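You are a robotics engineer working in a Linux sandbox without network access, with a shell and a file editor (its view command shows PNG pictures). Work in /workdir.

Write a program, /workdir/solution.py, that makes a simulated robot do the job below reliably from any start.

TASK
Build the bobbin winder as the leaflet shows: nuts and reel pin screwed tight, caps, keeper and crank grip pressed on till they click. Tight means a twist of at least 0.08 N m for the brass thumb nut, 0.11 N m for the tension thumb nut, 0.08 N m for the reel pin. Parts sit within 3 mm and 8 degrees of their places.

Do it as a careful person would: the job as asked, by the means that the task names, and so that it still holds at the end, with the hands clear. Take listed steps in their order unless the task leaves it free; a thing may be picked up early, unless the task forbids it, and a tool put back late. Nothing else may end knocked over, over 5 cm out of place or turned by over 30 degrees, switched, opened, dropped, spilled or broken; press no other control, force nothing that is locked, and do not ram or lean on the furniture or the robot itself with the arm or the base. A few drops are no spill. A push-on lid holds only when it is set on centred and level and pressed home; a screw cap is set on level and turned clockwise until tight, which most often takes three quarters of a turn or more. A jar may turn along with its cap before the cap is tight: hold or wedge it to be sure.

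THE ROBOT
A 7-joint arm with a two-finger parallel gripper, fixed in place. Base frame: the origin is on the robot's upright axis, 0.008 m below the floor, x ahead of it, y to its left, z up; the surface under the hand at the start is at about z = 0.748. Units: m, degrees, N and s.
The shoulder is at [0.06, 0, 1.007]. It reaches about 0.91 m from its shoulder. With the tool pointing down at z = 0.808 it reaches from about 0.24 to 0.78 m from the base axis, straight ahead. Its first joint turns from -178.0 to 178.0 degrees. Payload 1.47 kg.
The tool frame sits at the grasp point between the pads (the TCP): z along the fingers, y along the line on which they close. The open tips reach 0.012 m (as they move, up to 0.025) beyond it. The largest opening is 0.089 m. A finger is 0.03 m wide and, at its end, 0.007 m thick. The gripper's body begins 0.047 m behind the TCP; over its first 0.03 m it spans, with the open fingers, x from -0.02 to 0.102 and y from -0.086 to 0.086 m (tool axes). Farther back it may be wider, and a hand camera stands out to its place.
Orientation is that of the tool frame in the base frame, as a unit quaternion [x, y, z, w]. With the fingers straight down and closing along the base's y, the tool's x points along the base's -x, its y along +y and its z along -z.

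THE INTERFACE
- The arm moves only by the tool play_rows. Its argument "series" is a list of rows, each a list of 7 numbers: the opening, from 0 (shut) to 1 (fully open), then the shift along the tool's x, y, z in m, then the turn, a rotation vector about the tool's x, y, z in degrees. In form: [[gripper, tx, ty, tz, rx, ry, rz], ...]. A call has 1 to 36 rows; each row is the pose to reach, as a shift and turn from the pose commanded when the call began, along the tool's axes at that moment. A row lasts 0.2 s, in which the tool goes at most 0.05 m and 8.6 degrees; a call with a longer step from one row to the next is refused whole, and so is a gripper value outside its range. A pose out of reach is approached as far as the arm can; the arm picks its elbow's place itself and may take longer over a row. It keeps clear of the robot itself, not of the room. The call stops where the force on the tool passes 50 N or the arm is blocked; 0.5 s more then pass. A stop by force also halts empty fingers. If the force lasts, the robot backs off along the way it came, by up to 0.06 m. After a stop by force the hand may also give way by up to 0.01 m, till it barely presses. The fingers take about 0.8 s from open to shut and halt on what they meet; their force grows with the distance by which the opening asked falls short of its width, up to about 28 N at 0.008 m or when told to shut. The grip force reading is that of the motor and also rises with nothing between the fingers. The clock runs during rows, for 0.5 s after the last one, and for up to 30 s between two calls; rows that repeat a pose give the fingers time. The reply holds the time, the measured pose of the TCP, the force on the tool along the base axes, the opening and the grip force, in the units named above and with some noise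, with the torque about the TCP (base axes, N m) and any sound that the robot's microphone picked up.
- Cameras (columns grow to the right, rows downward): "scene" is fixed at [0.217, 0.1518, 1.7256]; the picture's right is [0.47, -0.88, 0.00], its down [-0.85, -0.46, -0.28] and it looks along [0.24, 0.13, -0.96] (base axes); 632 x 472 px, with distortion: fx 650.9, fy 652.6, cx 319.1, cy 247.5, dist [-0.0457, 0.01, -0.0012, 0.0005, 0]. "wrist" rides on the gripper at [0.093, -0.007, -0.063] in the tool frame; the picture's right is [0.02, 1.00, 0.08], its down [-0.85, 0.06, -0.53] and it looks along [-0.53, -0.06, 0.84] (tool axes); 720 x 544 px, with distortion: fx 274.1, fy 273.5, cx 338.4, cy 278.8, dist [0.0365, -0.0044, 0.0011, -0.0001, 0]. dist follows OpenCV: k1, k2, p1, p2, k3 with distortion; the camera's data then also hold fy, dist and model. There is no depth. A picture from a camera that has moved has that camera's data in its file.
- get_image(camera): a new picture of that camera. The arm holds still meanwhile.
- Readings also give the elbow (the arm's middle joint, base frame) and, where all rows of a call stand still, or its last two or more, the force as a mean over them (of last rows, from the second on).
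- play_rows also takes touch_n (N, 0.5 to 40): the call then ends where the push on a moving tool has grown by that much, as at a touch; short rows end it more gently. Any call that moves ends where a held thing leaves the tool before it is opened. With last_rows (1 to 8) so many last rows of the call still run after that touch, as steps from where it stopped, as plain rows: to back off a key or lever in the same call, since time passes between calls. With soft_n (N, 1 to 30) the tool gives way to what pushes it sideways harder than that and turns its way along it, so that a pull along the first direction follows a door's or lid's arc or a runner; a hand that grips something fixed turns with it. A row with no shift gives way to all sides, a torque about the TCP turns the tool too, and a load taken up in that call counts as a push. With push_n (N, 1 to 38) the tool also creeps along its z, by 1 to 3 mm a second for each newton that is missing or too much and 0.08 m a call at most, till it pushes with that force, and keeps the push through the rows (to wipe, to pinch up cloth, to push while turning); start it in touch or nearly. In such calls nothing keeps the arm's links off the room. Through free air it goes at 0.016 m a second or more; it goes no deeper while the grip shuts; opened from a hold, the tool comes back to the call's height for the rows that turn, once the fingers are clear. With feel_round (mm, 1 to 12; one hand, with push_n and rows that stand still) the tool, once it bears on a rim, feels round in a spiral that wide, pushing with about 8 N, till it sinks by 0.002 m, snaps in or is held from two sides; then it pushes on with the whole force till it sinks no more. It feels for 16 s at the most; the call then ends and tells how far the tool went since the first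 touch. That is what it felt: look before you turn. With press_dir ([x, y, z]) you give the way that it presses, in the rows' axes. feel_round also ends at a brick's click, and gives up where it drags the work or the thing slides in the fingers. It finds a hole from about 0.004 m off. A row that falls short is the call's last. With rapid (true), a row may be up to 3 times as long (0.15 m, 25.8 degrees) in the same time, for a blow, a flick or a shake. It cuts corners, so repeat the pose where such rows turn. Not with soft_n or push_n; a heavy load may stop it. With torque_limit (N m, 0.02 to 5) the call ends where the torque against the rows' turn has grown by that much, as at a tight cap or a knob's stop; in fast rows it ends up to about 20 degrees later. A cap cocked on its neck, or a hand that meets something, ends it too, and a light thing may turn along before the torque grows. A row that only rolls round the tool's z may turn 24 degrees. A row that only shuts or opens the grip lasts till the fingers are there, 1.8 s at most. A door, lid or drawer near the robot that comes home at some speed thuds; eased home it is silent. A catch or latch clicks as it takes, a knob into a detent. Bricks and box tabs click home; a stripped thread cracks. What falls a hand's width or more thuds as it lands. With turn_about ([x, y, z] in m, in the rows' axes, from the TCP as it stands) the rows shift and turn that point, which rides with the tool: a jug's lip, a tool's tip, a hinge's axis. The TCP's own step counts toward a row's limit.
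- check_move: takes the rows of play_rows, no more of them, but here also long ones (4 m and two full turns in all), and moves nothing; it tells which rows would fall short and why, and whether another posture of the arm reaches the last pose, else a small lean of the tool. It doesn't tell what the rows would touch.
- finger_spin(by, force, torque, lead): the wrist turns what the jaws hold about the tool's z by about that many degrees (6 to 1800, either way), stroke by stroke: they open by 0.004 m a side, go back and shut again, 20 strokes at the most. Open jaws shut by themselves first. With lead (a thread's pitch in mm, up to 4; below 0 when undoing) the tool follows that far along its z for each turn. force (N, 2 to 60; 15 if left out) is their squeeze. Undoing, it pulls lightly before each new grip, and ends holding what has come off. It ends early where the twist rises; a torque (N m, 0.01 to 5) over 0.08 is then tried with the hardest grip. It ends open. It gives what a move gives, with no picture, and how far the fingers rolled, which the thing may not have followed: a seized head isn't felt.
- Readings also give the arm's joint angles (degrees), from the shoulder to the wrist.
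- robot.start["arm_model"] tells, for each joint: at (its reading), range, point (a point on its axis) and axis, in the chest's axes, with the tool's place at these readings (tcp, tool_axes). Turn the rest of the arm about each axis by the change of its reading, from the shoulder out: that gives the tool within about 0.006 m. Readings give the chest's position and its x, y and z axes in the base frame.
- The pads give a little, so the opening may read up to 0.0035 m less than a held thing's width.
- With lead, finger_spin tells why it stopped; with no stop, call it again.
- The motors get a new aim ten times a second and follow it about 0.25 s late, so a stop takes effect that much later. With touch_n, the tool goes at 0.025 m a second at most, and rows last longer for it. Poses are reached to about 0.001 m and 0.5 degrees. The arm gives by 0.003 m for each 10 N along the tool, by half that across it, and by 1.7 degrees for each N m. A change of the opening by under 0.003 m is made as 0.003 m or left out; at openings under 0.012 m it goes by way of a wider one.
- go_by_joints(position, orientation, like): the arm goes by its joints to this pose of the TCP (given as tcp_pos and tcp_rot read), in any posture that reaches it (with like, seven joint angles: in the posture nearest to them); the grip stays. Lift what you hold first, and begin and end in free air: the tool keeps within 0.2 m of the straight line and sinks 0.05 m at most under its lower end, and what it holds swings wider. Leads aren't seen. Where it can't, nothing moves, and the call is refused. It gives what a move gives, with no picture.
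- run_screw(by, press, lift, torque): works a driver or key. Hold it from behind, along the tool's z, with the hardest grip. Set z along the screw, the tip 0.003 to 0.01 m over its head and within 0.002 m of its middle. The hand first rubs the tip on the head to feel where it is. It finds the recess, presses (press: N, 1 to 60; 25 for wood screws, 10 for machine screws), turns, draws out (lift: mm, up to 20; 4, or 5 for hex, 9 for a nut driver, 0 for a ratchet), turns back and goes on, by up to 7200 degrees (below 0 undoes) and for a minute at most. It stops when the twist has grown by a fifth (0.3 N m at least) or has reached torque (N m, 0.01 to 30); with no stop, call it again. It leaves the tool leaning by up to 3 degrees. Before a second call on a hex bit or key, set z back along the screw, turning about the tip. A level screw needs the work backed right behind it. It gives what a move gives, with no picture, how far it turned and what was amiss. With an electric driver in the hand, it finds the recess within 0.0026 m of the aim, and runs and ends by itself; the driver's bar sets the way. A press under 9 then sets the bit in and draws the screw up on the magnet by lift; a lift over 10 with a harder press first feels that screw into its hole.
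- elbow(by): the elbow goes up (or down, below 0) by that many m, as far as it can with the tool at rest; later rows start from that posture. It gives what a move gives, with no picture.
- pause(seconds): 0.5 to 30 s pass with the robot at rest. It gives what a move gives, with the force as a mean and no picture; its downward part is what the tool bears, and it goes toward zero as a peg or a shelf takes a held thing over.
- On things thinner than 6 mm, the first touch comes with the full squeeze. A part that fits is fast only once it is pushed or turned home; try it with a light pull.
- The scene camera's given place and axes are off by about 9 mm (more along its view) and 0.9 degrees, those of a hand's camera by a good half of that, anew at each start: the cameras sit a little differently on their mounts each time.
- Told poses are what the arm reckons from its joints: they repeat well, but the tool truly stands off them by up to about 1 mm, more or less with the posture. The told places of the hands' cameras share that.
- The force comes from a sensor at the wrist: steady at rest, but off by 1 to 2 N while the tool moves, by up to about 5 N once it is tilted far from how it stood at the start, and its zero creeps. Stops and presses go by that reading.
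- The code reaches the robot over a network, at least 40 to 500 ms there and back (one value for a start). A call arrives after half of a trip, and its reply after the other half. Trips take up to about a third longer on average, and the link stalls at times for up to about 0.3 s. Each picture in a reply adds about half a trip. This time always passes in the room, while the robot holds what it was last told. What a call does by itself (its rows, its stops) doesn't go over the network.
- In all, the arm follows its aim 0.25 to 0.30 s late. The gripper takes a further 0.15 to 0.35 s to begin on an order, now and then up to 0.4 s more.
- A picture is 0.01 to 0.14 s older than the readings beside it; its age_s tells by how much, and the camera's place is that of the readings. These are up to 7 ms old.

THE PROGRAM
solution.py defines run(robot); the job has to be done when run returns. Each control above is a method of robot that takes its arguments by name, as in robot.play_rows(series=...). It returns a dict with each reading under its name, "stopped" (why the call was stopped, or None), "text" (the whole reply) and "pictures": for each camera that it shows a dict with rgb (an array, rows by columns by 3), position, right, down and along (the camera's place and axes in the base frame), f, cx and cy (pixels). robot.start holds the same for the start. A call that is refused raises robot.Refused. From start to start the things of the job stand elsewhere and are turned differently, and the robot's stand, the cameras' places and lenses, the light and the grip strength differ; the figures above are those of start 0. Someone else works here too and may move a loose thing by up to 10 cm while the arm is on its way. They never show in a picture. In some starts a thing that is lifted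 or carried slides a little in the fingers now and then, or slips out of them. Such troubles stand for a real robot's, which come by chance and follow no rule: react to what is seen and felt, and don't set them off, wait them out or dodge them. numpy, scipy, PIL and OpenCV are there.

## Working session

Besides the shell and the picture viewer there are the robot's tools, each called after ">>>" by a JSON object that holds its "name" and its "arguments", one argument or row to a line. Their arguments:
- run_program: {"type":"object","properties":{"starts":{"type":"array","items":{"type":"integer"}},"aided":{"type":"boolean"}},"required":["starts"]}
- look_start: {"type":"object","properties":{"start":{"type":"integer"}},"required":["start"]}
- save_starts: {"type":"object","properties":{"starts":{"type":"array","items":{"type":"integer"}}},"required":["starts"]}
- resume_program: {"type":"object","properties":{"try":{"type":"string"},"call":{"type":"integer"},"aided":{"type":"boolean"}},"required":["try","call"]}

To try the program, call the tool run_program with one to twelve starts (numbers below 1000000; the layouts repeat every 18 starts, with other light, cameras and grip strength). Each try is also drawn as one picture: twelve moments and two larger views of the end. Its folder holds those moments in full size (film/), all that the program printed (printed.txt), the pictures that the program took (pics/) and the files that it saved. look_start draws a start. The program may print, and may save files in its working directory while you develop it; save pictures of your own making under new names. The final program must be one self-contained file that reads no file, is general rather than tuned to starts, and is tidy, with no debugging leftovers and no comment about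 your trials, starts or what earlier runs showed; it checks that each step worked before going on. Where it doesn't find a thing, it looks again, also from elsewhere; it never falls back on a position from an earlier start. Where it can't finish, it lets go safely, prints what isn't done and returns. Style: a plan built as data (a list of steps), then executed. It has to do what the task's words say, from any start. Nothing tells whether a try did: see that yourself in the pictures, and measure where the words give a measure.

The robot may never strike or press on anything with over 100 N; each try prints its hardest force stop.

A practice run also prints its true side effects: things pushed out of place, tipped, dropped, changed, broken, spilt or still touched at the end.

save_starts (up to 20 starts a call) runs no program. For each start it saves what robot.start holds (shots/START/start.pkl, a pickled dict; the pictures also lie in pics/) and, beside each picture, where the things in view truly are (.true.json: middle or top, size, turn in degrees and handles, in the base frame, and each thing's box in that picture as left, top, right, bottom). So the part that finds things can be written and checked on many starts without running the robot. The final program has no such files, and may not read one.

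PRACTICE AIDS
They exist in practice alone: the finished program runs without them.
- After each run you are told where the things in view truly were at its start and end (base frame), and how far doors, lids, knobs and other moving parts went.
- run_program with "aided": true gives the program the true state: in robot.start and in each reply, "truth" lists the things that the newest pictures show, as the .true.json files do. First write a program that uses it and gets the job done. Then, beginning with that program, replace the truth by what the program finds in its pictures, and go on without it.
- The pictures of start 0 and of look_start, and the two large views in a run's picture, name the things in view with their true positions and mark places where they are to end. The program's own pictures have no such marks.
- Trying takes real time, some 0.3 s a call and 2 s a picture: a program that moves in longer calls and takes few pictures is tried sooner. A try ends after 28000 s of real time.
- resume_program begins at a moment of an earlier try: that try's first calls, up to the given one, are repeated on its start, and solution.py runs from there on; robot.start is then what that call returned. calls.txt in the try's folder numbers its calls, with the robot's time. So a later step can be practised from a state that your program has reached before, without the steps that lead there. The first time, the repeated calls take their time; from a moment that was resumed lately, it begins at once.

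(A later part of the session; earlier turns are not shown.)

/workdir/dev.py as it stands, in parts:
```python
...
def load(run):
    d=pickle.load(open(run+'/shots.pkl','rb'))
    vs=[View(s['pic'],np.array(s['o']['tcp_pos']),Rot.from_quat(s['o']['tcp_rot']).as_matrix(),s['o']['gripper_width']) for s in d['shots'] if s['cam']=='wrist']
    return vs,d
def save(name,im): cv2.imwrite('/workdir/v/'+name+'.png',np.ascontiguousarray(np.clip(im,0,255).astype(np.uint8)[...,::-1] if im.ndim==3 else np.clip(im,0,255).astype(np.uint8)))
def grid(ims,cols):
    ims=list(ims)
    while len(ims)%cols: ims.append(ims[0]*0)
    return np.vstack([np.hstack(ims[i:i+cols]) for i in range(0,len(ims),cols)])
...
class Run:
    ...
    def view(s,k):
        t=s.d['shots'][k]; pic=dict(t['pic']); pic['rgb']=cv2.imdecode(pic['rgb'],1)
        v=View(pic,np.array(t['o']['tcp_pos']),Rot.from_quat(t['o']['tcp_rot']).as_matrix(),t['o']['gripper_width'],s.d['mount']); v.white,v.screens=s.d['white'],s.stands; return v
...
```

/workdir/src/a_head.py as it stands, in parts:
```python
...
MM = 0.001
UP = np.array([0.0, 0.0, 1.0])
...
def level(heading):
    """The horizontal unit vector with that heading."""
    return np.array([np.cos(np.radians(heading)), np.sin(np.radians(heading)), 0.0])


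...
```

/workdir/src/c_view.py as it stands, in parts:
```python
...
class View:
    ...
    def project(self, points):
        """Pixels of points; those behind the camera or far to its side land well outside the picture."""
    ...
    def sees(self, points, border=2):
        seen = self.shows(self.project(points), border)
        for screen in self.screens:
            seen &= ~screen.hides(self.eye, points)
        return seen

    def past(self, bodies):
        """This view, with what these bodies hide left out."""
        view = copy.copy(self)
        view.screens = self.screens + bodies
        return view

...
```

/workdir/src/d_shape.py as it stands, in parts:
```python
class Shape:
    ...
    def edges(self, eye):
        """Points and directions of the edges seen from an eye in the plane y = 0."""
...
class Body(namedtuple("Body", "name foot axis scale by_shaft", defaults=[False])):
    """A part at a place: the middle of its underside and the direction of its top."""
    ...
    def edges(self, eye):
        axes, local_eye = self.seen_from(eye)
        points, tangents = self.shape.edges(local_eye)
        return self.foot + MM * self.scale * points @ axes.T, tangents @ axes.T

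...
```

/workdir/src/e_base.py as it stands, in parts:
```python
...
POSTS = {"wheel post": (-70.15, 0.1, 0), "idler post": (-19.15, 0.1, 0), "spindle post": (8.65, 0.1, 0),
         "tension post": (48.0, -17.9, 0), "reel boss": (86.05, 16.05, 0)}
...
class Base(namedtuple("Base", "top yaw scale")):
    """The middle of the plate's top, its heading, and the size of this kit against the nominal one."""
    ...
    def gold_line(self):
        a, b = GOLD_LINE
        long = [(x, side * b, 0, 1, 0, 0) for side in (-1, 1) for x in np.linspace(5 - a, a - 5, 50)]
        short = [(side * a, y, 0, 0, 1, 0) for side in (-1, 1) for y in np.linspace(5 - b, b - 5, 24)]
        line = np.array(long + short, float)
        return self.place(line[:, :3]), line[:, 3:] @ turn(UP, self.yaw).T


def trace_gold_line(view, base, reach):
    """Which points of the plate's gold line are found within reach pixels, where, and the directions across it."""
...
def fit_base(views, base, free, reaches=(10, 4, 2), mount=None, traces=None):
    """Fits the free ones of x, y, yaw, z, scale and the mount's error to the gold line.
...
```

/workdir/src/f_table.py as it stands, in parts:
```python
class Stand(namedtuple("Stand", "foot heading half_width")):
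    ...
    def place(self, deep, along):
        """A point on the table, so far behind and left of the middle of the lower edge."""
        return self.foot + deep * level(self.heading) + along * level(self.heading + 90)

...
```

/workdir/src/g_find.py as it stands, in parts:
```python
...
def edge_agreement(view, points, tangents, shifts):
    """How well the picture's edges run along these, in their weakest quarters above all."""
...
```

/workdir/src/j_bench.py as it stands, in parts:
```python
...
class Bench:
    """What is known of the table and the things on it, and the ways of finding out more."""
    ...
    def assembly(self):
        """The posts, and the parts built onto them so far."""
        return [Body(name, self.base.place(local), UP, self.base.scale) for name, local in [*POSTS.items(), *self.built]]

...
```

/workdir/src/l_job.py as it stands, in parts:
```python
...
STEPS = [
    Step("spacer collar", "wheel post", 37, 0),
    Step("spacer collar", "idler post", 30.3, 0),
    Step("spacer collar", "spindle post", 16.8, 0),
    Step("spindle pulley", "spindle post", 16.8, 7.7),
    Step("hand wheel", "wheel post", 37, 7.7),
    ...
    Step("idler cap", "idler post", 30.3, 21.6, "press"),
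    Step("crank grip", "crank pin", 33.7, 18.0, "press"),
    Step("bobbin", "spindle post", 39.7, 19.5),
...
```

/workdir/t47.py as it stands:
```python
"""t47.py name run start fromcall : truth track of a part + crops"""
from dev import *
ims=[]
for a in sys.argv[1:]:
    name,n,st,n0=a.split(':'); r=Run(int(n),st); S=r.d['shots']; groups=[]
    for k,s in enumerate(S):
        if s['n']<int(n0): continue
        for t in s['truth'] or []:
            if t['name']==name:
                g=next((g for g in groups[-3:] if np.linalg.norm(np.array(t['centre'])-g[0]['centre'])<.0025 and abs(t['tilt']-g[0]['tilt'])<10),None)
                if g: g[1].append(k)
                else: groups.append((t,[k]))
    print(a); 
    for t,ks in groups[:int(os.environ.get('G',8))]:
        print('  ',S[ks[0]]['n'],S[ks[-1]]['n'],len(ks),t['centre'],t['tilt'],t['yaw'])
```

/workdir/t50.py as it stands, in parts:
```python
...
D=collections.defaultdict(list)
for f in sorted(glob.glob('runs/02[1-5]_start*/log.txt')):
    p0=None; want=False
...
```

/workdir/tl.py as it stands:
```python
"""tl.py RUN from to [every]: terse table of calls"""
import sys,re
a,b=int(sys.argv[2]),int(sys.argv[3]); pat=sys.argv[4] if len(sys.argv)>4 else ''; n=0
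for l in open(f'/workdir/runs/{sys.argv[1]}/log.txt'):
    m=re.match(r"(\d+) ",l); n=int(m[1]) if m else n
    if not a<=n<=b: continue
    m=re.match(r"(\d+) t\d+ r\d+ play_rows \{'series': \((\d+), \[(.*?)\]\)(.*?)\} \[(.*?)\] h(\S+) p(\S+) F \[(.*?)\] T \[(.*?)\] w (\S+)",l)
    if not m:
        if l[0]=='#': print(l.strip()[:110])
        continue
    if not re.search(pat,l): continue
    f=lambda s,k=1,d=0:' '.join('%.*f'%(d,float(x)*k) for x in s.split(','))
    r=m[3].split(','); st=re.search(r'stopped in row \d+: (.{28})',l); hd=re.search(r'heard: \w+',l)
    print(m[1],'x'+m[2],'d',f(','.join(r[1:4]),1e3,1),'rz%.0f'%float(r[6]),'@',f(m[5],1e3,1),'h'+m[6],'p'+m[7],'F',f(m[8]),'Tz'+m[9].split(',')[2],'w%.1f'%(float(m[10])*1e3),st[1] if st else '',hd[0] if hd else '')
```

```bash
cd /workdir && python3 tl.py 025_start1891 506 575 | cut -c1-130; python3 - <<'EOF'
from dev import *
r=Run(25,1891)
for w in r.d['states']: b=Base(*w['base']); print(w['n'],b.top*1e3,'%.2f'%b.yaw,end=' | ')
print([(s['n'],t['centre'],t['yaw']) for s in r.d['shots'][::25] for t in s['truth'] or [] if t['name']=='winder base'][:10])
EOF
```

```text
506 x2 d 0.0 0.0 0.0 rz0 @ 489.9 253.3 841.4 h-140 p0 F -0 0 -1 Tz -0.01 w22.7  
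# onpost 0.16 5.5
# STEP tension disc
508 x2 d -0.1 0.1 -22.5 rz0 @ 489.5 253.2 864.3 h-140 p0 F 0 -0 -1 Tz 0.0 w22.7  
509 x2 d 0.0 0.0 0.0 rz0 @ 489.7 253.0 863.3 h-140 p0 F 0 0 -0 Tz -0.01 w34.7  
510 x11 d -15.8 162.8 67.9 rz20 @ 582.8 117.9 796.8 h-160 p-0 F 0 0 -0 Tz 0.0 w34.7  
# take tension disc 0 [] hold [ 0.    0.   23.77] [-160.    0.]
# seen 0.53 [-1.44 -0.7 ]
512 x3 d -2.4 0.3 10.8 rz0 @ 580.1 116.7 785.6 h-160 p0 F -0 0 -1 Tz -0.01 w34.7  
513 x3 d 0.6 0.0 9.6 rz-0 @ 580.8 116.7 776.3 h-160 p0 F 0 -0 -1 Tz 0.0 w34.7  
514 x2 d 0.0 0.0 0.0 rz0 @ 581.0 117.1 776.5 h-160 p-0 F 0 0 -0 Tz 0.0 w24.3  
515 x3 d 0.0 0.0 -25.0 rz0 @ 580.5 117.1 801.3 h-160 p-0 F -0 0 -1 Tz 0.0 w24.3  
516 x10 d -78.8 -163.5 -26.7 rz-20 @ 451.3 243.5 828.0 h-140 p0 F -0 0 -1 Tz 0.0 w24.3  
# TROUBLE the base is no longer where it was
518 x7 d 25.4 -75.1 39.9 rz-0 @ 422.4 317.4 787.5 h-140 p-0 F -0 0 -1 Tz 0.0 w24.3  
519 x11 d 0.1 0.3 30.5 rz-0 @ 423.6 318.2 764.2 h-140 p-0 F 0 0 -1 Tz 0.0 w24.3 the force on the tool change 
520 x2 d 0.0 0.0 0.0 rz0 @ 423.1 317.4 764.0 h-140 p0 F -0 0 -1 Tz 0.0 w34.4  
521 x2 d -0.0 0.1 -18.1 rz0 @ 423.0 316.9 781.8 h-140 p0 F -0 0 -1 Tz -0.01 w34.4  
522 x7 d -0.1 0.3 -82.1 rz0 @ 423.0 316.8 864.5 h-140 p0 F 0 -0 -1 Tz 0.0 w34.4  
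523 x2 d 0.0 0.0 0.0 rz0 @ 423.1 317.2 864.4 h-140 p0 F 0 -0 -1 Tz 0.0 w88.8  
524 x15 d 28.9 121.5 -27.4 rz-95 @ 523.6 243.2 892.1 h-45 p-0 F 0 0 -1 Tz 0.0 w88.8  
526 x2 d 0.0 0.0 0.0 rz0 @ 523.5 243.2 892.0 h-45 p-0 F -0 0 -1 Tz 0.0 w88.8  
527 x9 d 130.5 26.2 34.7 rz-0 @ 448.8 354.2 857.6 h-45 p-0 F -0 0 -1 Tz 0.0 w88.8  
529 x7 d -1.5 -84.3 -0.0 rz-0 @ 390.9 291.9 856.8 h-45 p0 F -0 0 -1 Tz 0.0 w88.8  
531 x6 d -83.2 1.4 -0.8 rz-0 @ 451.0 234.9 858.8 h-45 p-0 F 0 0 -1 Tz -0.01 w88.8  
533 x7 d -0.2 84.1 1.1 rz0 @ 510.8 294.7 857.6 h-45 p1 F -0 -0 -1 Tz -0.01 w88.8  
535 x1 d -0.1 -0.0 -6.3 rz0 @ 510.0 295.4 863.8 h-45 p1 F 0 0 -1 Tz -0.01 w88.8  
536 x2 d 0.0 0.0 0.0 rz0 @ 510.0 295.1 863.6 h-45 p1 F -0 0 -1 Tz 0.0 w34.4  
537 x9 d 78.3 -45.6 79.9 rz-5 @ 422.7 317.7 782.7 h-40 p-0 F 0 0 -1 Tz 0.0 w34.4  
# take tension disc 0 [] hold [ 0.    0.   25.67] [-40.   0.]
# seen 0.51 [0.34 0.05]
539 x2 d -0.2 0.2 8.1 rz-0 @ 423.7 317.6 775.4 h-40 p-0 F 0 -0 -1 Tz -0.01 w34.4  
540 x3 d 0.6 -0.3 10.8 rz0 @ 422.5 317.6 764.8 h-40 p-0 F 0 0 -1 Tz 0.0 w34.4  
541 x2 d 0.0 0.0 0.0 rz0 @ 422.4 317.5 764.6 h-40 p-0 F 0 0 -1 Tz 0.0 w24.0  
542 x3 d 0.0 -0.0 -25.0 rz0 @ 423.1 317.6 789.5 h-40 p-0 F -0 -0 -1 Tz -0.01 w24.0  
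544 x17 d -68.0 -42.1 -40.9 rz100 @ 448.1 241.3 830.2 h-140 p-0 F 0 0 -1 Tz 0.0 w24.0  
# inhand [0 0]
546 x3 d 3.4 -0.3 8.3 rz0 @ 450.5 244.2 822.5 h-140 p-0 F -0 0 -1 Tz -0.01 w24.0  
547 x12 d -0.5 0.3 35.7 rz0 @ 450.9 244.4 814.7 h-140 p-0 F 0 0 -0 Tz -0.01 w24.0 the force on the tool change 
# caught 26.714907182570887
548 x3 d 0.0 0.0 0.0 rz0 @ 448.5 242.5 787.0 h-140 p0 F 0 0 -1 Tz 0.0 w24.0 it sank and bears again, or  
549 x1 d 0.0 0.0 0.0 rz0 @ 448.7 242.5 787.0 h-140 p0 F 0 -0 -1 Tz 0.0 w24.0  
550 x1 d 0.0 -0.0 0.2 rz-0 @ 448.7 242.3 787.0 h-140 p-0 F 0 -0 -1 Tz 0.0 w24.0  
# left -0.3262526690488753
551 x1 d 0.0 -0.0 -1.5 rz0 @ 448.4 242.6 788.0 h-140 p-0 F 0 -0 -1 Tz 0.0 w24.0  
552 x2 d 0.0 0.0 0.0 rz0 @ 448.4 242.6 788.0 h-140 p-0 F -0 0 -1 Tz -0.01 w32.0  
553 x4 d 0.1 -0.2 -40.6 rz0 @ 448.2 242.4 828.9 h-140 p-0 F -0 0 -1 Tz -0.01 w32.0  
# onpost 0.78 1.5
# STEP tension disc
555 x3 d 0.0 -0.1 -35.0 rz0 @ 448.5 242.2 864.0 h-140 p-0 F -0 0 -1 Tz 0.0 w32.0  
556 x2 d 0.0 0.0 0.0 rz0 @ 448.6 242.2 864.2 h-140 p-0 F -0 0 -1 Tz 0.0 w34.7  
557 x15 d 30.7 251.5 67.0 rz30 @ 632.6 68.0 796.5 h-170 p-0 F -0 0 -1 Tz 0.0 w34.7  
# take tension disc 0 [] hold [ 0.    0.   23.77] [-170.    0.]
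# seen 0.52 [-1.27  0.03]
559 x3 d -1.5 -0.2 10.5 rz0 @ 631.0 68.2 785.8 h-170 p-0 F 0 -0 -1 Tz 0.0 w34.7  
560 x3 d 0.0 0.2 9.8 rz0 @ 631.1 68.2 776.6 h-170 p-0 F 0 -0 -1 Tz 0.0 w34.7  
561 x2 d 0.0 0.0 0.0 rz0 @ 631.1 68.2 776.5 h-170 p-0 F -0 0 -1 Tz 0.0 w24.0  
562 x3 d 0.1 0.0 -25.0 rz0 @ 631.2 68.2 801.9 h-170 p-0 F 0 0 -1 Tz -0.01 w24.0  
563 x12 d -147.2 -204.4 -27.4 rz-30 @ 450.7 244.4 828.6 h-140 p0 F -0 0 -1 Tz -0.01 w24.0  
# inhand [0 0]
565 x3 d 3.6 0.4 8.1 rz-0 @ 453.6 246.7 820.8 h-140 p-0 F 0 -0 -1 Tz 0.0 w24.0  
566 x11 d -0.1 0.2 32.4 rz0 @ 453.9 246.4 813.0 h-140 p-0 F -0 0 -0 Tz -0.01 w24.0 the force on the tool change 
# caught 23.536188546234705
567 x3 d 0.0 0.0 0.0 rz0 @ 455.4 247.6 806.6 h-140 p-0 F -0 0 -0 Tz 0.0 w23.7 it sank and bears again, or  
568 x1 d 0.0 0.0 0.0 rz0 @ 455.4 247.5 806.6 h-140 p-0 F 0 0 -1 Tz 0.0 w23.7  
569 x7 d -0.0 -0.1 18.2 rz0 @ 456.3 247.7 804.8 h-140 p-0 F 0 0 -1 Tz -0.01 w23.7 the force on the tool change 
# caught 15.530963813671187
570 x3 d 0.0 0.0 0.0 rz0 @ 457.5 248.6 788.9 h-140 p0 F 0 0 -0 Tz -0.01 w23.7 it sank and bears again, or  
571 x1 d -0.0 -0.0 -0.2 rz0 @ 457.7 248.6 788.9 h-140 p0 F 0 0 -1 Tz 0.0 w23.7  
572 x1 d 0.0 -0.0 0.5 rz0 @ 457.3 248.7 789.0 h-140 p-0 F 0 0 -0 Tz -0.01 w23.7  
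# left 0.10574101782602448
573 x1 d 0.0 0.0 -1.5 rz0 @ 457.3 248.7 789.9 h-140 p-0 F 0 0 -1 Tz -0.01 w23.7  
574 x2 d 0.0 0.0 0.0 rz0 @ 457.3 248.8 789.8 h-140 p-0 F 0 0 -1 Tz -0.01 w32.0  
575 x4 d 0.1 0.2 -38.8 rz0 @ 458.0 248.3 828.9 h-140 p-0 F 0 0 -1 Tz -0.01 w32.0  
55 [497.56 258.75 753.6 ] 219.82 | 97 [497.35 258.75 753.6 ] 219.71 | 138 [497.43 259.13 753.6 ] 219.67 | 154 [496.75 258.28 753.6 ] 219.74 | 170 [496.73 258.3  753.6 ] 219.71 | 193 [497.57 258.32 753.6 ] 219.74 | 232 [497.39 258.57 753.6 ] 219.69 | 311 [496.96 258.61 753.6 ] 219.71 | 339 [496.97 259.12 753.6 ] 219.60 | 403 [496.94 258.82 753.6 ] 219.56 | 477 [497.44 259.25 753.6 ] 219.79 | 507 [500.14 261.24 753.6 ] 219.76 | 554 [499.79 261.01 753.6 ] 219.84 | 576 [503.16 263.75 753.6 ] 219.78 | 781 [503.21 263.73 753.6 ] 219.75 | [(2, [0.498, 0.259, 0.765], -140.0), (60, [0.498, 0.259, 0.765], -140.0), (187, [0.498, 0.259, 0.765], -140.0), (399, [0.498, 0.259, 0.765], -140.0), (530, [0.498, 0.259, 0.765], -140.0), (651, [0.497, 0.259, 0.765], -140.0), (848, [0.497, 0.259, 0.765], -140.0), (900, [0.497, 0.259, 0.765], -140.0), (966, [0.497, 0.259, 0.765], -140.0), (1029, [0.497, 0.259, 0.765], -140.0)]
```

```bash
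cd /workdir && cat src/c_view.py | sed -n 1,137p; cat > t51.py <<'EOF'
from dev import *
r=Run(25,1891); S=r.d['shots']; w=r.d['states'][10]; base=Base(*w['base']); ims=[]
for n in (517,545):
    k=[k for k,s in enumerate(S) if s['n']==n][0]; v=r.view(k); b=Bench(None); b.base,b.built=base,r.d['states'][11]['built']
    im=cv2.resize(np.ascontiguousarray((255*(v.rgb/255.)**.7).astype(np.uint8)),None,fx=2,fy=2,interpolation=cv2.INTER_CUBIC)
    f,at,_,sh=trace_gold_line(v.past(b.assembly()),base,6)
    for p,ok,s in zip(at,f,sh):
        if s: cv2.circle(im,tuple(int(2*x+1) for x in p),1,(0,255,0) if ok else (255,0,0),-1)
    nb,_,ag=fit_base([v.past(b.assembly())],base,3,(6,3,2)); print((nb.top-base.top)*1e3,ag)
    ims.append(im[380:1088,380:1000])
save('a',grid(ims,2))
EOF
python3 t51.py
```

```text
def slopes_of(colours):
    """Products of an image's gradients: xx, xy and yy."""
    x, y = (cv2.Sobel(np.sqrt(colours + 10), -1, *order, scale=1 / 8) for order in ((1, 0), (0, 1)))
    return np.dstack([(x * x).sum(2), (x * y).sum(2), (y * y).sum(2)])


class View:
    """A picture with its camera, whose told place is corrected by the mount's error (a shift and a rotation vector)."""

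    def __init__(self, picture, tcp, tool, width, mount=np.zeros(6)):
        self.rgb = np.asarray(picture["rgb"], np.uint8)
        self.focal = np.array([picture["f"], picture.get("fy", picture["f"])])
        self.centre = np.array([picture["cx"], picture["cy"]])
        self.dist = np.array(picture.get("dist", np.zeros(5)), float)
        self.told_eye = np.array(picture["position"], float)
        self.told_axes = Rot.from_matrix(np.column_stack([picture[k] for k in ("right", "down", "along")])).as_matrix()
        self.tcp, self.tool, self.width = tcp, tool, width
        self.correct(mount)
        self.clear = self.beside_fingers()
        self.white, self.shade, self.screens = np.full(3, 160.0), 1.0, []

    @cached_property
    def packed_slopes(self):
        return np.round(256 * slopes_of(cv2.GaussianBlur(np.float32(self.rgb), (0, 0), 0.7))).astype(np.int16)

    def slopes(self, points):
        return self.sample(self.project(points), self.packed_slopes) / 256

    def correct(self, mount):
        self.eye = self.told_eye + self.tool @ mount[:3]
        self.axes = self.told_axes @ Rot.from_rotvec(mount[3:6]).as_matrix()

    def project(self, points):
        """Pixels of points; those behind the camera or far to its side land well outside the picture."""
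        local = (np.asarray(points) - self.eye) @ self.axes
        depth = np.maximum(local[..., 2], 1e-6)
        x, y = local[..., 0] / depth, local[..., 1] / depth
        k1, k2, p1, p2, k3 = self.dist
        r2 = x * x + y * y
        sane = r2 < 3.2
        x, y, r2 = np.where(sane, x, 0.0), np.where(sane, y, 0.0), np.where(sane, r2, 0.0)
        gain = 1 + r2 * (k1 + r2 * (k2 + r2 * k3))
        bent = np.stack([x * gain + 2 * p1 * x * y + p2 * (r2 + 2 * x * x),
                         y * gain + p1 * (r2 + 2 * y * y) + 2 * p2 * x * y], -1)
        return np.where(sane[..., None], bent * self.focal + self.centre, -5000.0)

    def rays(self, pixels):
        K = np.array([[self.focal[0], 0, self.centre[0]], [0, self.focal[1], self.centre[1]], [0, 0, 1]])
        flat = cv2.undistortPointsIter(np.reshape(pixels, (-1, 1, 2)).astype(float), K, self.dist, None, None,
                                       (cv2.TERM_CRITERIA_COUNT, 20, 0))[:, 0]
        return unit(np.column_stack([flat, np.ones(len(flat))])) @ self.axes.T

    def on_level(self, pixels, z):
        rays = self.rays(pixels)
        return self.eye + rays * ((z - self.eye[2]) / np.minimum(rays[:, 2], -1e-3))[:, None]

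    def inside(self, pixels, border=2):
        rows, columns = self.rgb.shape[:2]
        return (pixels >= border).all(-1) & (pixels[..., 0] < columns - 1 - border) & (pixels[..., 1] < rows - 1 - border)

    def sample(self, pixels, image=None):
        image = self.rgb if image is None else image
        flat = np.reshape(pixels, (-1, 2)).astype(np.float32)
        count = len(flat)
        grid = np.resize(flat, (count // 512 + 1, 512, 2)) if count else np.zeros((1, 1, 2), np.float32)
        values = cv2.remap(image, grid, None, cv2.INTER_LINEAR, borderMode=cv2.BORDER_REPLICATE).astype(np.float32)
        return values.reshape((-1,) + image.shape[2:])[:count].reshape(np.shape(pixels)[:-1] + image.shape[2:])

    def beside_fingers(self):
        """A mask of the pixels that the fingers don't hide."""
        mask = np.full(self.rgb.shape[:2], 255, np.uint8)
        lattice = np.array(list(itertools.product(np.linspace(0, 1, 7), repeat=3)))
        for low, high in finger_boxes(self.width):
            pixels = self.project(self.tcp + (low + lattice * (high - low)) @ self.tool.T)
            pixels = pixels[pixels[:, 0] > -4000]
            if len(pixels) > 2:
                cv2.fillConvexPoly(mask, cv2.convexHull(pixels.round().astype(np.int32)), 0)
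        return mask

    def shows(self, pixels, border=2):
        return self.inside(pixels, border) & (self.sample(pixels, self.clear) == 255)

    def from_above(self, points):
        """The colours at these points, and which of them are in view."""
        pixels = self.project(points)
        return self.sample(pixels), self.shows(pixels)

    def sees(self, points, border=2):
        seen = self.shows(self.project(points), border)
        for screen in self.screens:
            seen &= ~screen.hides(self.eye, points)
        return seen

    def past(self, bodies):
        """This view, with what these bodies hide left out."""
        view = copy.copy(self)
        view.screens = self.screens + bodies
        return view

    def fineness(self, points):
        """Pixels to the mm at these points, or 0 where they are hidden."""
        offset = points - self.eye
        distance = np.linalg.norm(offset, axis=-1)
        return self.sees(points, 20) * self.focal[0] * MM / distance * np.sqrt(np.abs(offset[..., 2]) / distance)

    def across(self, points, tangents):
        """Pixels of points on a line, and the picture's directions across that line."""
        pixels = self.project(points)
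        along = unit(self.project(points + 1e-4 * tangents) - pixels)
        return pixels, np.column_stack([along[:, 1], -along[:, 0]])


class Chart:
    """A level grid of points."""

    def __init__(self, middle, heading, half_sizes, cell):
        self.axes, self.cell = turn(UP, heading), cell
        self.corner = middle - self.axes @ np.r_[half_sizes, 0.0]
        self.shape = tuple(int(2 * half / cell) + 1 for half in half_sizes)
        self.points = self.point(np.moveaxis(np.indices(self.shape), 0, -1))

    def point(self, index):
        return self.corner + self.cell * np.asarray(index, float) @ self.axes[:, :2].T

    def index(self, point):
        return (point - self.corner) @ self.axes[:, :2] / self.cell


def peaks_along(strength, offsets):
    """For each row, the offset of its highest value, between the samples, and that value (0 at a row's end)."""
    rows, best = np.arange(len(strength)), strength.argmax(1)
    k = np.clip(best, 1, len(offsets) - 2)
    before, at, after = strength[rows, k - 1], strength[rows, k], strength[rows, k + 1]
    between = np.clip(0.5 * (before - after) / np.minimum(before - 2 * at + after, -1e-9), -1, 1)
    return offsets[k] + between * (offsets[1] - offsets[0]), np.where(k == best, at, 0.0)
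[ 0.21 -0.25  0.  ] [73]
[2.5  1.89 0.  ] [77]
```

View /workdir/v/a.png

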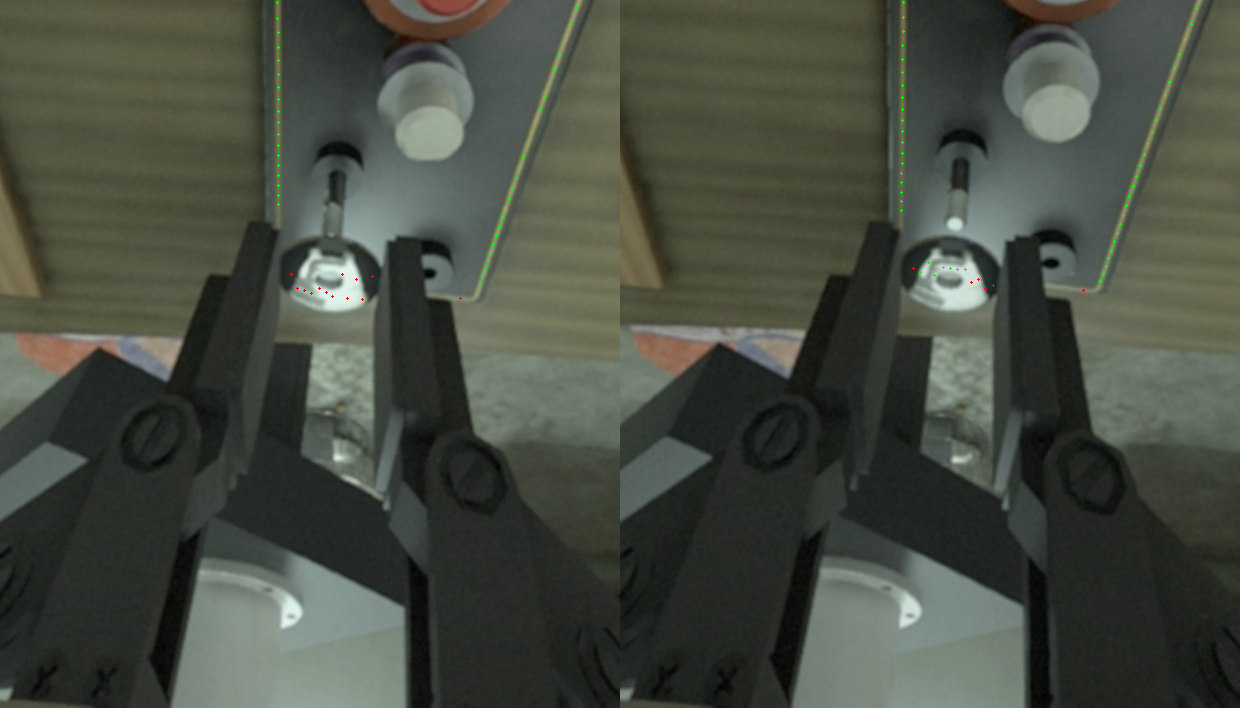

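```bash
cd /workdir && cat > t52.py <<'EOF'
"""bring views: lengthwise shift by gold line vs by assembly edges"""
from dev import *
import re
out=[]
for run in sys.argv[2:]:
    n,st=run.split('/')[-1].split('_start'); r=Run(int(n),st); S=r.d['shots']; L=open(run+'/log.txt').read().split('\n')
    for i,l in enumerate(L):
        if not l.startswith('# inhand'): continue
        call,_,k=L[i-1].split(); v=r.view(int(k)); j=sum(w['n']<int(call) for w in r.d['states'])-1; w=r.d['states'][j]; step=STEPS[j]
        b=Bench(None); b.base,b.built=Base(*w['base']),w['built']; old=b.base
        held=Body(step.part,old.place(POSTS[step.post if step.post!='crank pin' else 'wheel post']+(step.entry+14)*UP+(step.post=='crank pin')*np.array([23,0,0])),UP,old.scale)
        vp=v.past(b.assembly()+[held]); b.base,_,ag=fit_base([vp],old,3,(6,3,2))
        f,at,nm,sh=trace_gold_line(vp,b.base,2); miss=((vp.project(b.base.gold_line()[0])-at)*nm).sum(1); ok=f&(abs(miss)<1)
        t=time.time(); xs=np.arange(-7,7.1,.25); shifts=np.outer(xs*MM,level(b.base.yaw)); A=b.assembly(); tot=0
        for B in A:
            p,tg=B.edges(v.eye); s=v.past([o for o in A if o is not B]+[held]).sees(p)
            if s.sum()>=8: tot=tot+s.sum()*edge_agreement(v,p[s],tg[s],shifts)
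        out.append((int(st),j,ok[:100].sum(),ok[100:].sum(),sh[100:].sum(),(b.base.top-old.top)@level(old.yaw)*1e3,xs[np.argmax(tot)],time.time()-t))
np.save(sys.argv[1],np.array(out))
EOF
(python3 t52.py /tmp/a.npy runs/025_start* & python3 t52.py /tmp/b.npy runs/024_start* runs/023_start8*; wait); python3 - <<'EOF'
import numpy as np
np.set_printoptions(precision=1,suppress=True,linewidth=200)
A=np.vstack([np.load('/tmp/a.npy'),np.load('/tmp/b.npy')])
for j in range(19):
    a=A[A[:,1]==j]; g=a[a[:,3]>=8]
    print(j,len(a),'sides min %d'%a[:,2].min(),'ends<8:',(a[:,3]<8).sum(),'asm err where ends ok: mean %.1f sd %.1f max %.1f'%(g[:,6].mean(),g[:,6].std(),abs(g[:,6]).max()) if len(g) else '','t %.1f'%a[:,7].max())
print(A[(abs(A[:,5])>1.3)|(abs(A[:,6])>1.6)][:,:7])
EOF
```

```text
0 25 sides min 37 ends<8: 6 asm err where ends ok: mean 0.1 sd 0.3 max 0.8 t 0.0
1 25 sides min 64 ends<8: 12 asm err where ends ok: mean -0.0 sd 0.2 max 0.5 t 0.0
2 24 sides min 48 ends<8: 1 asm err where ends ok: mean 0.0 sd 0.3 max 0.5 t 0.0
3 24 sides min 49 ends<8: 1 asm err where ends ok: mean 0.1 sd 0.2 max 0.5 t 0.1
4 24 sides min 38 ends<8: 9 asm err where ends ok: mean -0.0 sd 0.6 max 1.5 t 0.1
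5 24 sides min 47 ends<8: 7 asm err where ends ok: mean -0.0 sd 0.2 max 0.5 t 0.1
6 24 sides min 38 ends<8: 12 asm err where ends ok: mean 0.2 sd 0.2 max 0.5 t 0.1
7 25 sides min 52 ends<8: 8 asm err where ends ok: mean 0.0 sd 0.3 max 0.5 t 0.1
8 22 sides min 45 ends<8: 9 asm err where ends ok: mean 0.2 sd 0.2 max 0.5 t 0.1
9 21 sides min 66 ends<8: 2 asm err where ends ok: mean -0.1 sd 0.2 max 0.5 t 0.1
10 24 sides min 71 ends<8: 2 asm err where ends ok: mean -0.1 sd 0.2 max 0.5 t 0.1
11 17 sides min 48 ends<8: 6 asm err where ends ok: mean -0.4 sd 0.2 max 0.8 t 0.1
12 17 sides min 49 ends<8: 6 asm err where ends ok: mean -0.3 sd 0.3 max 1.0 t 0.1
13 17 sides min 50 ends<8: 6 asm err where ends ok: mean -0.1 sd 0.3 max 0.8 t 0.1
14 16 sides min 48 ends<8: 3 asm err where ends ok: mean -0.4 sd 0.3 max 0.8 t 0.1
15 14 sides min 29 ends<8: 4 asm err where ends ok: mean -0.0 sd 0.2 max 0.2 t 0.1
16 13 sides min 42 ends<8: 0 asm err where ends ok: mean -0.3 sd 0.3 max 1.0 t 0.1
17 12 sides min 36 ends<8: 0 asm err where ends ok: mean 0.0 sd 0.2 max 0.5 t 0.2
18 12 sides min 36 ends<8: 0 asm err where ends ok: mean -0.2 sd 0.3 max 0.8 t 0.2
[[1833.     6.    76.     0.     4.    -3.3   -0.5]
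 [1891.    10.    84.     4.     7.    -3.3    3.8]
 [1891.    11.    74.     0.     2.    -0.     3.2]
 [1891.    12.    77.     0.     2.    -4.3    7. ]
 [1891.    13.    73.     0.     6.    -0.     7. ]
 [1891.    13.    67.     0.     5.    -0.     7. ]
 [1891.    14.    49.     0.    30.    -0.     7. ]
 [1052.    11.    74.     3.     5.    -1.3    1.2]
 [  90.     7.    64.    27.    33.    -1.3   -0.2]
 [ 933.     2.    65.    26.    30.     1.3    0. ]]
```

```bash
cd /workdir && python3 - <<'EOF'
import numpy as np
A=np.vstack([np.load('/tmp/a.npy'),np.load('/tmp/b.npy')]); t=A[:,2]+A[:,3]; print(A[np.argsort(t)[:5],:5].tolist())
EOF
python3 tl.py 025_start975 790 925 | cut -c1-125 | grep -v "w88.8" ; G=14 python3 t47.py "reel pin:25:975:774"
```

```text
[[91.0, 15.0, 45.0, 3.0, 8.0], [1891.0, 14.0, 49.0, 0.0, 30.0], [90.0, 5.0, 52.0, 0.0, 0.0], [933.0, 15.0, 29.0, 24.0, 24.0], [1833.0, 15.0, 32.0, 24.0, 24.0]]
790 x4 d -2.5 1.4 5.3 rz-0 @ 693.9 88.2 806.8 h-220 p-11 F -1 -1 23 Tz 0.04 w6.0  
# TROUBLE the arm stopped short (held up or out of reach)
791 x4 d -2.8 0.9 3.6 rz0 @ 694.2 88.3 806.8 h-220 p-11 F 1 -1 27 Tz 0.02 w6.0  
# TROUBLE the arm stopped short (held up or out of reach)
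792 x4 d -2.9 1.1 3.6 rz0 @ 690.0 91.7 798.4 h-220 p-10 F 2 1 22 Tz 0.01 w6.0  
# TROUBLE the arm stopped short (held up or out of reach)
793 x4 d 3.8 1.0 -3.7 rz-0 @ 689.8 91.6 798.3 h-220 p-10 F -1 4 18 Tz 0.01 w6.0  
# TROUBLE the arm stopped short (held up or out of reach)
794 x4 d 4.0 0.8 -3.8 rz0 @ 690.2 88.3 798.2 h-220 p-10 F -1 4 13 Tz 0.0 w6.0  
795 x1 d 1.6 -1.5 -4.3 rz0 @ 690.0 87.4 798.4 h-220 p-10 F 1 3 6 Tz 0.02 w6.0  
# TROUBLE the arm stopped short (held up or out of reach)
796 x4 d 1.2 -2.3 -4.2 rz-0 @ 690.1 85.3 798.0 h-220 p-10 F -2 -0 4 Tz 0.02 w6.0  
797 x1 d -0.2 -3.8 -4.9 rz0 @ 691.7 88.9 800.4 h-220 p-11 F -0 -1 -1 Tz 0.02 w6.0  
798 x10 d -5.3 -0.0 28.2 rz-0 @ 692.0 89.2 798.3 h-220 p-11 F 0 -1 -0 Tz 0.03 w6.0 the force on the tool change 
799 x2 d 0.0 0.0 0.0 rz0 @ 691.8 89.3 798.4 h-220 p-10 F -0 -1 -0 Tz 0.02 w26.0  
800 x8 d 16.8 -0.2 -91.8 rz0 @ 691.6 89.5 891.7 h-220 p-10 F -0 -1 -1 Tz 0.03 w26.0  
801 x2 d 0.0 0.0 0.0 rz0 @ 691.6 89.4 891.5 h-220 p-10 F -0 -1 -0 Tz 0.02 w88.7  
802 x8 d -88.1 -45.1 23.8 rz5 @ 657.1 177.1 851.9 h-225 p-0 F 0 -1 -0 Tz 0.01 w88.7  
804 x7 d 4.8 84.1 -0.3 rz0 @ 601.7 113.8 852.7 h-225 p-0 F -0 -1 -1 Tz 0.0 w88.7  
806 x7 d 84.2 -4.0 0.5 rz0 @ 664.3 56.8 852.2 h-225 p0 F 0 -1 -1 Tz 0.01 w88.7  
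808 x7 d -5.1 -85.1 -0.4 rz-0 @ 720.5 121.2 852.4 h-225 p0 F -0 -1 -0 Tz 0.01 w88.7  
810 x9 d -64.4 61.3 59.4 rz-15 @ 631.9 123.5 793.1 h-210 p-0 F 0 -1 -0 Tz 0.01 w88.7  
812 x24 d 43.6 -2.2 -55.6 rz-164 @ 670.1 103.1 848.5 h-45 p-0 F 0 -0 -0 Tz 0.0 w88.7  
813 x4 d -4.1 1.8 55.3 rz-15 @ 675.2 101.5 794.1 h-30 p-0 F 0 -1 -0 Tz 0.01 w88.7  
815 x6 d 0.1 -0.3 -66.6 rz0 @ 674.1 101.5 860.0 h-30 p-0 F 0 -1 -0 Tz 0.01 w88.7  
816 x2 d 0.0 0.0 0.0 rz0 @ 674.2 101.7 860.1 h-30 p-0 F 0 -1 -0 Tz 0.01 w10.5  
818 x7 d 51.1 1.8 60.7 rz3 @ 631.4 128.6 799.4 h-33 p-0 F 0 -0 -0 Tz 0.0 w10.5  
# take reel pin 0 [] hold [-64.52   0.    27.05] [-33.   0.]
# seen 0.47 [ 0.43 -0.3 ]
820 x3 d -0.4 -0.0 13.0 rz0 @ 631.9 128.1 786.6 h-33 p-0 F 0 -1 -1 Tz 0.01 w10.5  
821 x3 d 0.3 0.1 10.2 rz0 @ 631.7 128.2 775.6 h-33 p0 F 0 -1 -0 Tz 0.01 w10.5  
822 x2 d 0.0 0.0 0.0 rz0 @ 631.7 128.3 775.6 h-33 p0 F 0 -0 -0 Tz 0.02 w6.0  
823 x3 d -0.2 -0.1 -25.0 rz0 @ 631.4 128.1 800.9 h-33 p0 F 0 -1 -1 Tz 0.01 w6.0  
825 x18 d -86.2 -54.6 -30.6 rz53 @ 673.6 35.5 832.2 h-100 p-88 F 0 -1 -1 Tz 0.07 w6.0  
826 x11 d -31.2 0.1 1.4 rz-0 @ 674.2 36.1 806.9 h-100 p-88 F 0 -1 0 Tz 0.09 w6.0 the force on the tool change 
827 x2 d 0.0 0.0 0.0 rz0 @ 674.2 36.1 806.9 h-100 p-88 F 0 -1 -0 Tz 0.09 w16.0  
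828 x8 d 93.2 -0.0 -3.9 rz0 @ 673.7 36.3 900.6 h-100 p-87 F 0 -1 -0 Tz 0.09 w16.0  
829 x2 d 0.0 0.0 0.0 rz0 @ 673.3 35.5 900.2 h-100 p-88 F 0 -1 -0 Tz 0.1 w88.7  
830 x16 d -45.9 -5.5 48.6 rz-8 @ 676.4 82.6 852.5 h-90 p0 F 0 -1 0 Tz 0.01 w88.7  
832 x7 d -63.4 -57.1 0.0 rz-0 @ 618.9 19.1 851.7 h-90 p-0 F 0 -1 -0 Tz 0.01 w88.7  
834 x7 d -56.5 63.4 -1.0 rz0 @ 683.0 -37.2 853.1 h-90 p0 F -0 -1 -0 Tz 0.01 w88.7  
836 x7 d 62.7 56.2 0.3 rz0 @ 738.5 25.8 852.3 h-90 p0 F 0 -1 -0 Tz 0.01 w88.7  
838 x1 d -0.0 0.0 -8.4 rz0 @ 738.4 25.7 860.5 h-90 p0 F 0 -1 -0 Tz 0.01 w88.7  
839 x2 d 0.0 0.0 0.0 rz0 @ 738.5 25.7 860.6 h-90 p0 F 0 -1 -0 Tz 0.01 w26.0  
840 x6 d 33.5 -60.2 -0.4 rz0 @ 678.5 59.0 860.8 h-90 p0 F 0 -1 -0 Tz 0.0 w26.0  
# take reel pin 0 [] hold [ 0.    0.   35.55] [-90.   0.]
# seen 0.61 [ 0.04 -0.28]
842 x15 d -0.0 -0.5 73.9 rz0 @ 678.4 59.0 786.8 h-90 p-0 F 0 -1 -0 Tz 0.01 w26.0  
843 x3 d -0.0 -0.2 9.9 rz-0 @ 677.5 59.0 777.3 h-90 p0 F 0 -1 -0 Tz 0.01 w26.0  
844 x2 d 0.0 0.0 0.0 rz0 @ 677.5 58.9 777.2 h-90 p-0 F 0 -1 -0 Tz 0.0 w16.0  
845 x3 d 0.0 -0.2 -25.0 rz0 @ 677.9 59.5 802.3 h-90 p-0 F 0 -1 -1 Tz 0.0 w6.0 the held thing left the tool 
846 x8 d 112.9 -50.4 -5.6 rz-8 @ 629.2 168.8 809.1 h-82 p1 F 3 -5 -0 Tz 0.02 w6.0  
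847 x1 d 3.8 -1.3 0.5 rz-0 @ 628.6 169.7 809.1 h-82 p1 F 6 -7 -1 Tz 0.05 w6.0  
# inhand [0 0]
849 x3 d 2.0 -0.6 8.7 rz-0 @ 628.1 171.8 809.3 h-82 p1 F 0 -2 -0 Tz 0.0 w6.0 the force on the tool change 
850 x9 d 0.0 -0.4 24.8 rz-0 @ 628.6 171.9 809.2 h-82 p1 F 0 -1 -0 Tz 0.01 w6.0 the force on the tool change 
# caught 21.12408729142106
851 x3 d 0.0 0.0 0.0 rz0 @ 625.1 167.4 803.5 h-84 p2 F -8 -8 9 Tz -0.07 w6.0  
852 x2 d -0.2 -0.1 -4.6 rz0 @ 625.2 167.3 803.5 h-84 p2 F -3 -6 1 Tz -0.03 w6.0  
853 x7 d 0.6 0.4 19.0 rz-2 @ 625.2 167.1 803.5 h-84 p1 F -0 -1 0 Tz 0.0 w6.0 the force on the tool change 
# caught 15.577745828899316
854 x3 d 0.0 0.0 0.0 rz0 @ 621.1 167.1 802.6 h-86 p2 F 0 -2 5 Tz 0.01 w6.0  
855 x1 d -0.1 -0.0 -2.6 rz0 @ 620.9 167.4 802.6 h-85 p2 F 1 -2 3 Tz 0.02 w6.0  
856 x7 d 0.6 0.3 18.1 rz-3 @ 620.3 168.5 802.6 h-85 p2 F 0 -1 0 Tz 0.01 w6.0 the force on the tool change 
# caught 14.694614356195151
857 x3 d 0.0 0.0 0.0 rz0 @ 619.8 167.1 802.0 h-86 p1 F 1 1 4 Tz 0.01 w6.0  
858 x1 d -0.0 -0.0 -1.6 rz0 @ 619.9 167.1 801.9 h-86 p1 F -0 0 3 Tz 0.0 w6.0  
859 x6 d 0.4 0.2 17.4 rz-4 @ 619.3 165.6 801.9 h-85 p1 F -0 -0 0 Tz 0.0 w6.0 the force on the tool change 
# TROUBLE the reel pin did not go onto its post
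860 x2 d -0.1 -0.1 -6.5 rz0 @ 619.5 165.3 808.4 h-84 p1 F 0 -1 -1 Tz 0.01 w6.0  
862 x9 d -52.2 -96.7 13.8 rz16 @ 528.9 103.0 796.3 h-100 p0 F 0 -1 -1 Tz 0.01 w6.0  
863 x11 d 0.4 -0.5 30.6 rz-0 @ 528.7 103.3 787.9 h-100 p-0 F 0 -1 -1 Tz 0.0 w6.0 the force on the tool change 
864 x2 d 0.0 0.0 0.0 rz0 @ 528.4 103.2 787.9 h-100 p-0 F -0 -1 -0 Tz 0.01 w26.0  
865 x8 d 0.1 0.1 -93.3 rz0 @ 528.4 102.9 881.3 h-100 p-0 F 0 -1 -1 Tz 0.01 w26.0  
866 x2 d 0.0 0.0 0.0 rz0 @ 528.1 103.5 881.4 h-100 p-0 F 0 -1 -0 Tz 0.0 w88.7  
867 x5 d 21.2 -15.4 29.1 rz5 @ 516.9 126.9 852.1 h-105 p-0 F -0 -1 -0 Tz 0.02 w88.7  
869 x7 d -75.2 -39.0 -0.4 rz0 @ 460.0 64.0 852.1 h-105 p0 F 0 -1 -0 Tz 0.01 w88.7  
871 x7 d -38.1 75.8 -0.3 rz-0 @ 523.7 7.5 853.3 h-105 p0 F -0 -1 -0 Tz 0.01 w88.7  
873 x7 d 75.1 38.4 0.6 rz0 @ 579.7 70.7 852.3 h-105 p-0 F 0 -1 -0 Tz 0.0 w88.7  
875 x23 d 45.7 -58.0 0.0 rz164 @ 536.1 129.6 852.4 h-269 p-0 F 0 -1 -0 Tz 0.01 w88.7  
876 x4 d -6.2 4.6 34.0 rz16 @ 531.4 135.5 818.0 h75 p-0 F -0 -1 -0 Tz 0.01 w88.7  
878 x24 d 26.0 -2.1 -30.7 rz-164 @ 526.5 110.0 849.2 h-121 p-0 F 0 -1 -0 Tz 0.01 w88.7  
879 x5 d -2.4 1.4 60.8 rz-16 @ 526.3 107.4 787.7 h-105 p0 F 0 -0 -0 Tz 0.01 w88.7  
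881 x7 d -0.1 0.1 -73.0 rz0 @ 525.8 106.8 861.1 h-105 p-0 F 0 -1 -0 Tz 0.01 w88.7  
882 x2 d 0.0 0.0 0.0 rz0 @ 525.8 106.8 860.9 h-105 p-0 F 0 -1 -0 Tz 0.01 w16.5  
883 x7 d 37.7 -1.8 67.3 rz-5 @ 535.0 143.9 794.4 h-100 p-0 F 0 -1 0 Tz 0.02 w16.5  
# take reel pin 0 [] hold [-52.25  -0.    16.26] [-100.    0.]
# seen 0.62 [ 0.26 -0.41]
885 x5 d -0.6 -0.9 22.7 rz0 @ 533.8 143.6 771.2 h-101 p0 F 0 -1 -0 Tz 0.01 w16.5  
886 x3 d -0.1 0.3 9.5 rz-0 @ 534.1 143.9 761.6 h-100 p0 F 0 -1 0 Tz 0.01 w16.5  
887 x2 d 0.0 0.0 0.0 rz0 @ 534.0 143.9 761.4 h-100 p0 F 0 -1 -0 Tz 0.01 w6.0  
888 x3 d 0.0 0.0 -25.0 rz0 @ 533.4 143.5 786.8 h-100 p0 F 0 -1 -1 Tz 0.01 w6.0  
889 x7 d -14.8 -83.7 -3.4 rz20 @ 449.1 144.0 790.6 h-120 p-6 F 0 -1 -0 Tz 0.01 w6.0  
890 x11 d -3.6 -0.4 31.2 rz-0 @ 448.3 144.2 764.8 h-120 p-6 F 0 -1 -0 Tz 0.02 w6.0 the force on the tool change 
891 x2 d 0.0 0.0 0.0 rz0 @ 448.3 144.3 764.8 h-120 p-6 F 0 -1 -0 Tz 0.02 w16.0  
892 x8 d 9.2 0.1 -92.9 rz0 @ 448.2 143.9 858.6 h-120 p-6 F 0 -0 -0 Tz 0.01 w16.0  
893 x1 d 0.2 0.0 -2.1 rz0 @ 448.4 144.0 860.6 h-120 p-6 F 0 -1 -0 Tz 0.02 w16.0  
894 x2 d 0.0 0.0 0.0 rz0 @ 448.4 144.0 860.4 h-120 p-6 F 0 -1 -1 Tz 0.01 w88.7  
895 x5 d 1.2 -31.5 8.2 rz-0 @ 421.5 161.9 852.5 h-120 p0 F 0 -1 -0 Tz 0.01 w88.7  
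897 x7 d -83.0 -17.0 0.2 rz0 @ 365.3 97.6 851.8 h-120 p0 F 0 -1 -0 Tz 0.01 w88.7  
899 x7 d -17.0 82.7 -0.5 rz0 @ 429.6 40.9 853.1 h-120 p0 F -0 -1 -0 Tz 0.02 w88.7  
901 x7 d 83.2 15.9 0.8 rz-0 @ 484.6 105.9 851.5 h-120 p0 F -0 -1 -0 Tz 0.02 w88.7  
903 x23 d 26.1 -53.1 -0.1 rz164 @ 451.8 154.5 852.2 h76 p0 F 0 -1 -0 Tz 0.01 w88.7  
904 x5 d -4.2 4.5 63.7 rz16 @ 447.6 159.7 788.0 h60 p-0 F -0 -1 0 Tz 0.02 w88.7  
906 x25 d 43.4 -3.0 -60.6 rz-164 @ 429.7 120.5 849.2 h-135 p-0 F -0 -1 -0 Tz 0.01 w88.7  
907 x5 d -4.6 0.8 60.7 rz-15 @ 426.8 117.4 788.4 h-120 p0 F -0 -1 -0 Tz 0.01 w88.7  
909 x7 d -0.1 0.3 -72.3 rz0 @ 426.5 117.3 860.8 h-120 p0 F -0 -1 -0 Tz 0.01 w88.7  
910 x2 d 0.0 0.0 0.0 rz0 @ 426.5 117.1 860.7 h-120 p0 F -0 -1 -0 Tz 0.02 w16.5  
911 x8 d 58.8 2.1 68.5 rz4 @ 458.2 166.9 791.6 h-124 p0 F 0 -1 -0 Tz 0.02 w16.5  
# take reel pin 0 [] hold [-73.58  -0.    20.  ] [-125.    0.]
# seen 0.49 [-0.79 -1.12]
913 x4 d -1.4 0.2 18.2 rz0 @ 457.7 165.3 773.7 h-125 p0 F 0 -1 0 Tz 0.01 w16.5  
914 x3 d 0.1 -0.4 10.3 rz-0 @ 457.4 165.6 763.6 h-125 p-0 F 0 -1 -0 Tz 0.02 w16.5  
915 x2 d 0.0 0.0 0.0 rz0 @ 457.4 165.5 763.7 h-125 p-0 F 0 -1 0 Tz 0.02 w6.0  
916 x3 d 0.1 0.2 -25.0 rz0 @ 457.3 165.6 788.7 h-125 p-0 F -0 -1 -1 Tz 0.01 w6.0  
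917 x25 d 58.4 -168.7 -51.9 rz100 @ 406.6 235.9 839.6 h-191 p-45 F 0 -1 -0 Tz 0.11 w0.0 the held thing left the tool 
# TROUBLE the arm stopped short (stopped in row 14: the held thing left the tool; the commanded pose is now th
918 x2 d 14.8 -0.0 -15.0 rz0 @ 406.6 236.2 860.5 h-191 p-45 F -0 -1 -0 Tz 0.11 w0.0  
919 x2 d 0.0 0.0 0.0 rz0 @ 406.7 236.1 860.3 h-191 p-45 F -0 -1 -0 Tz 0.1 w88.7  
reel pin:25:975:774
   833 837 3 [0.679, 0.058, 0.781] 0 -78.0
   872 872 1 [0.532, 0.13, 0.743] 95 122.0
   898 908 3 [0.439, 0.138, 0.742] 95 143.0
```

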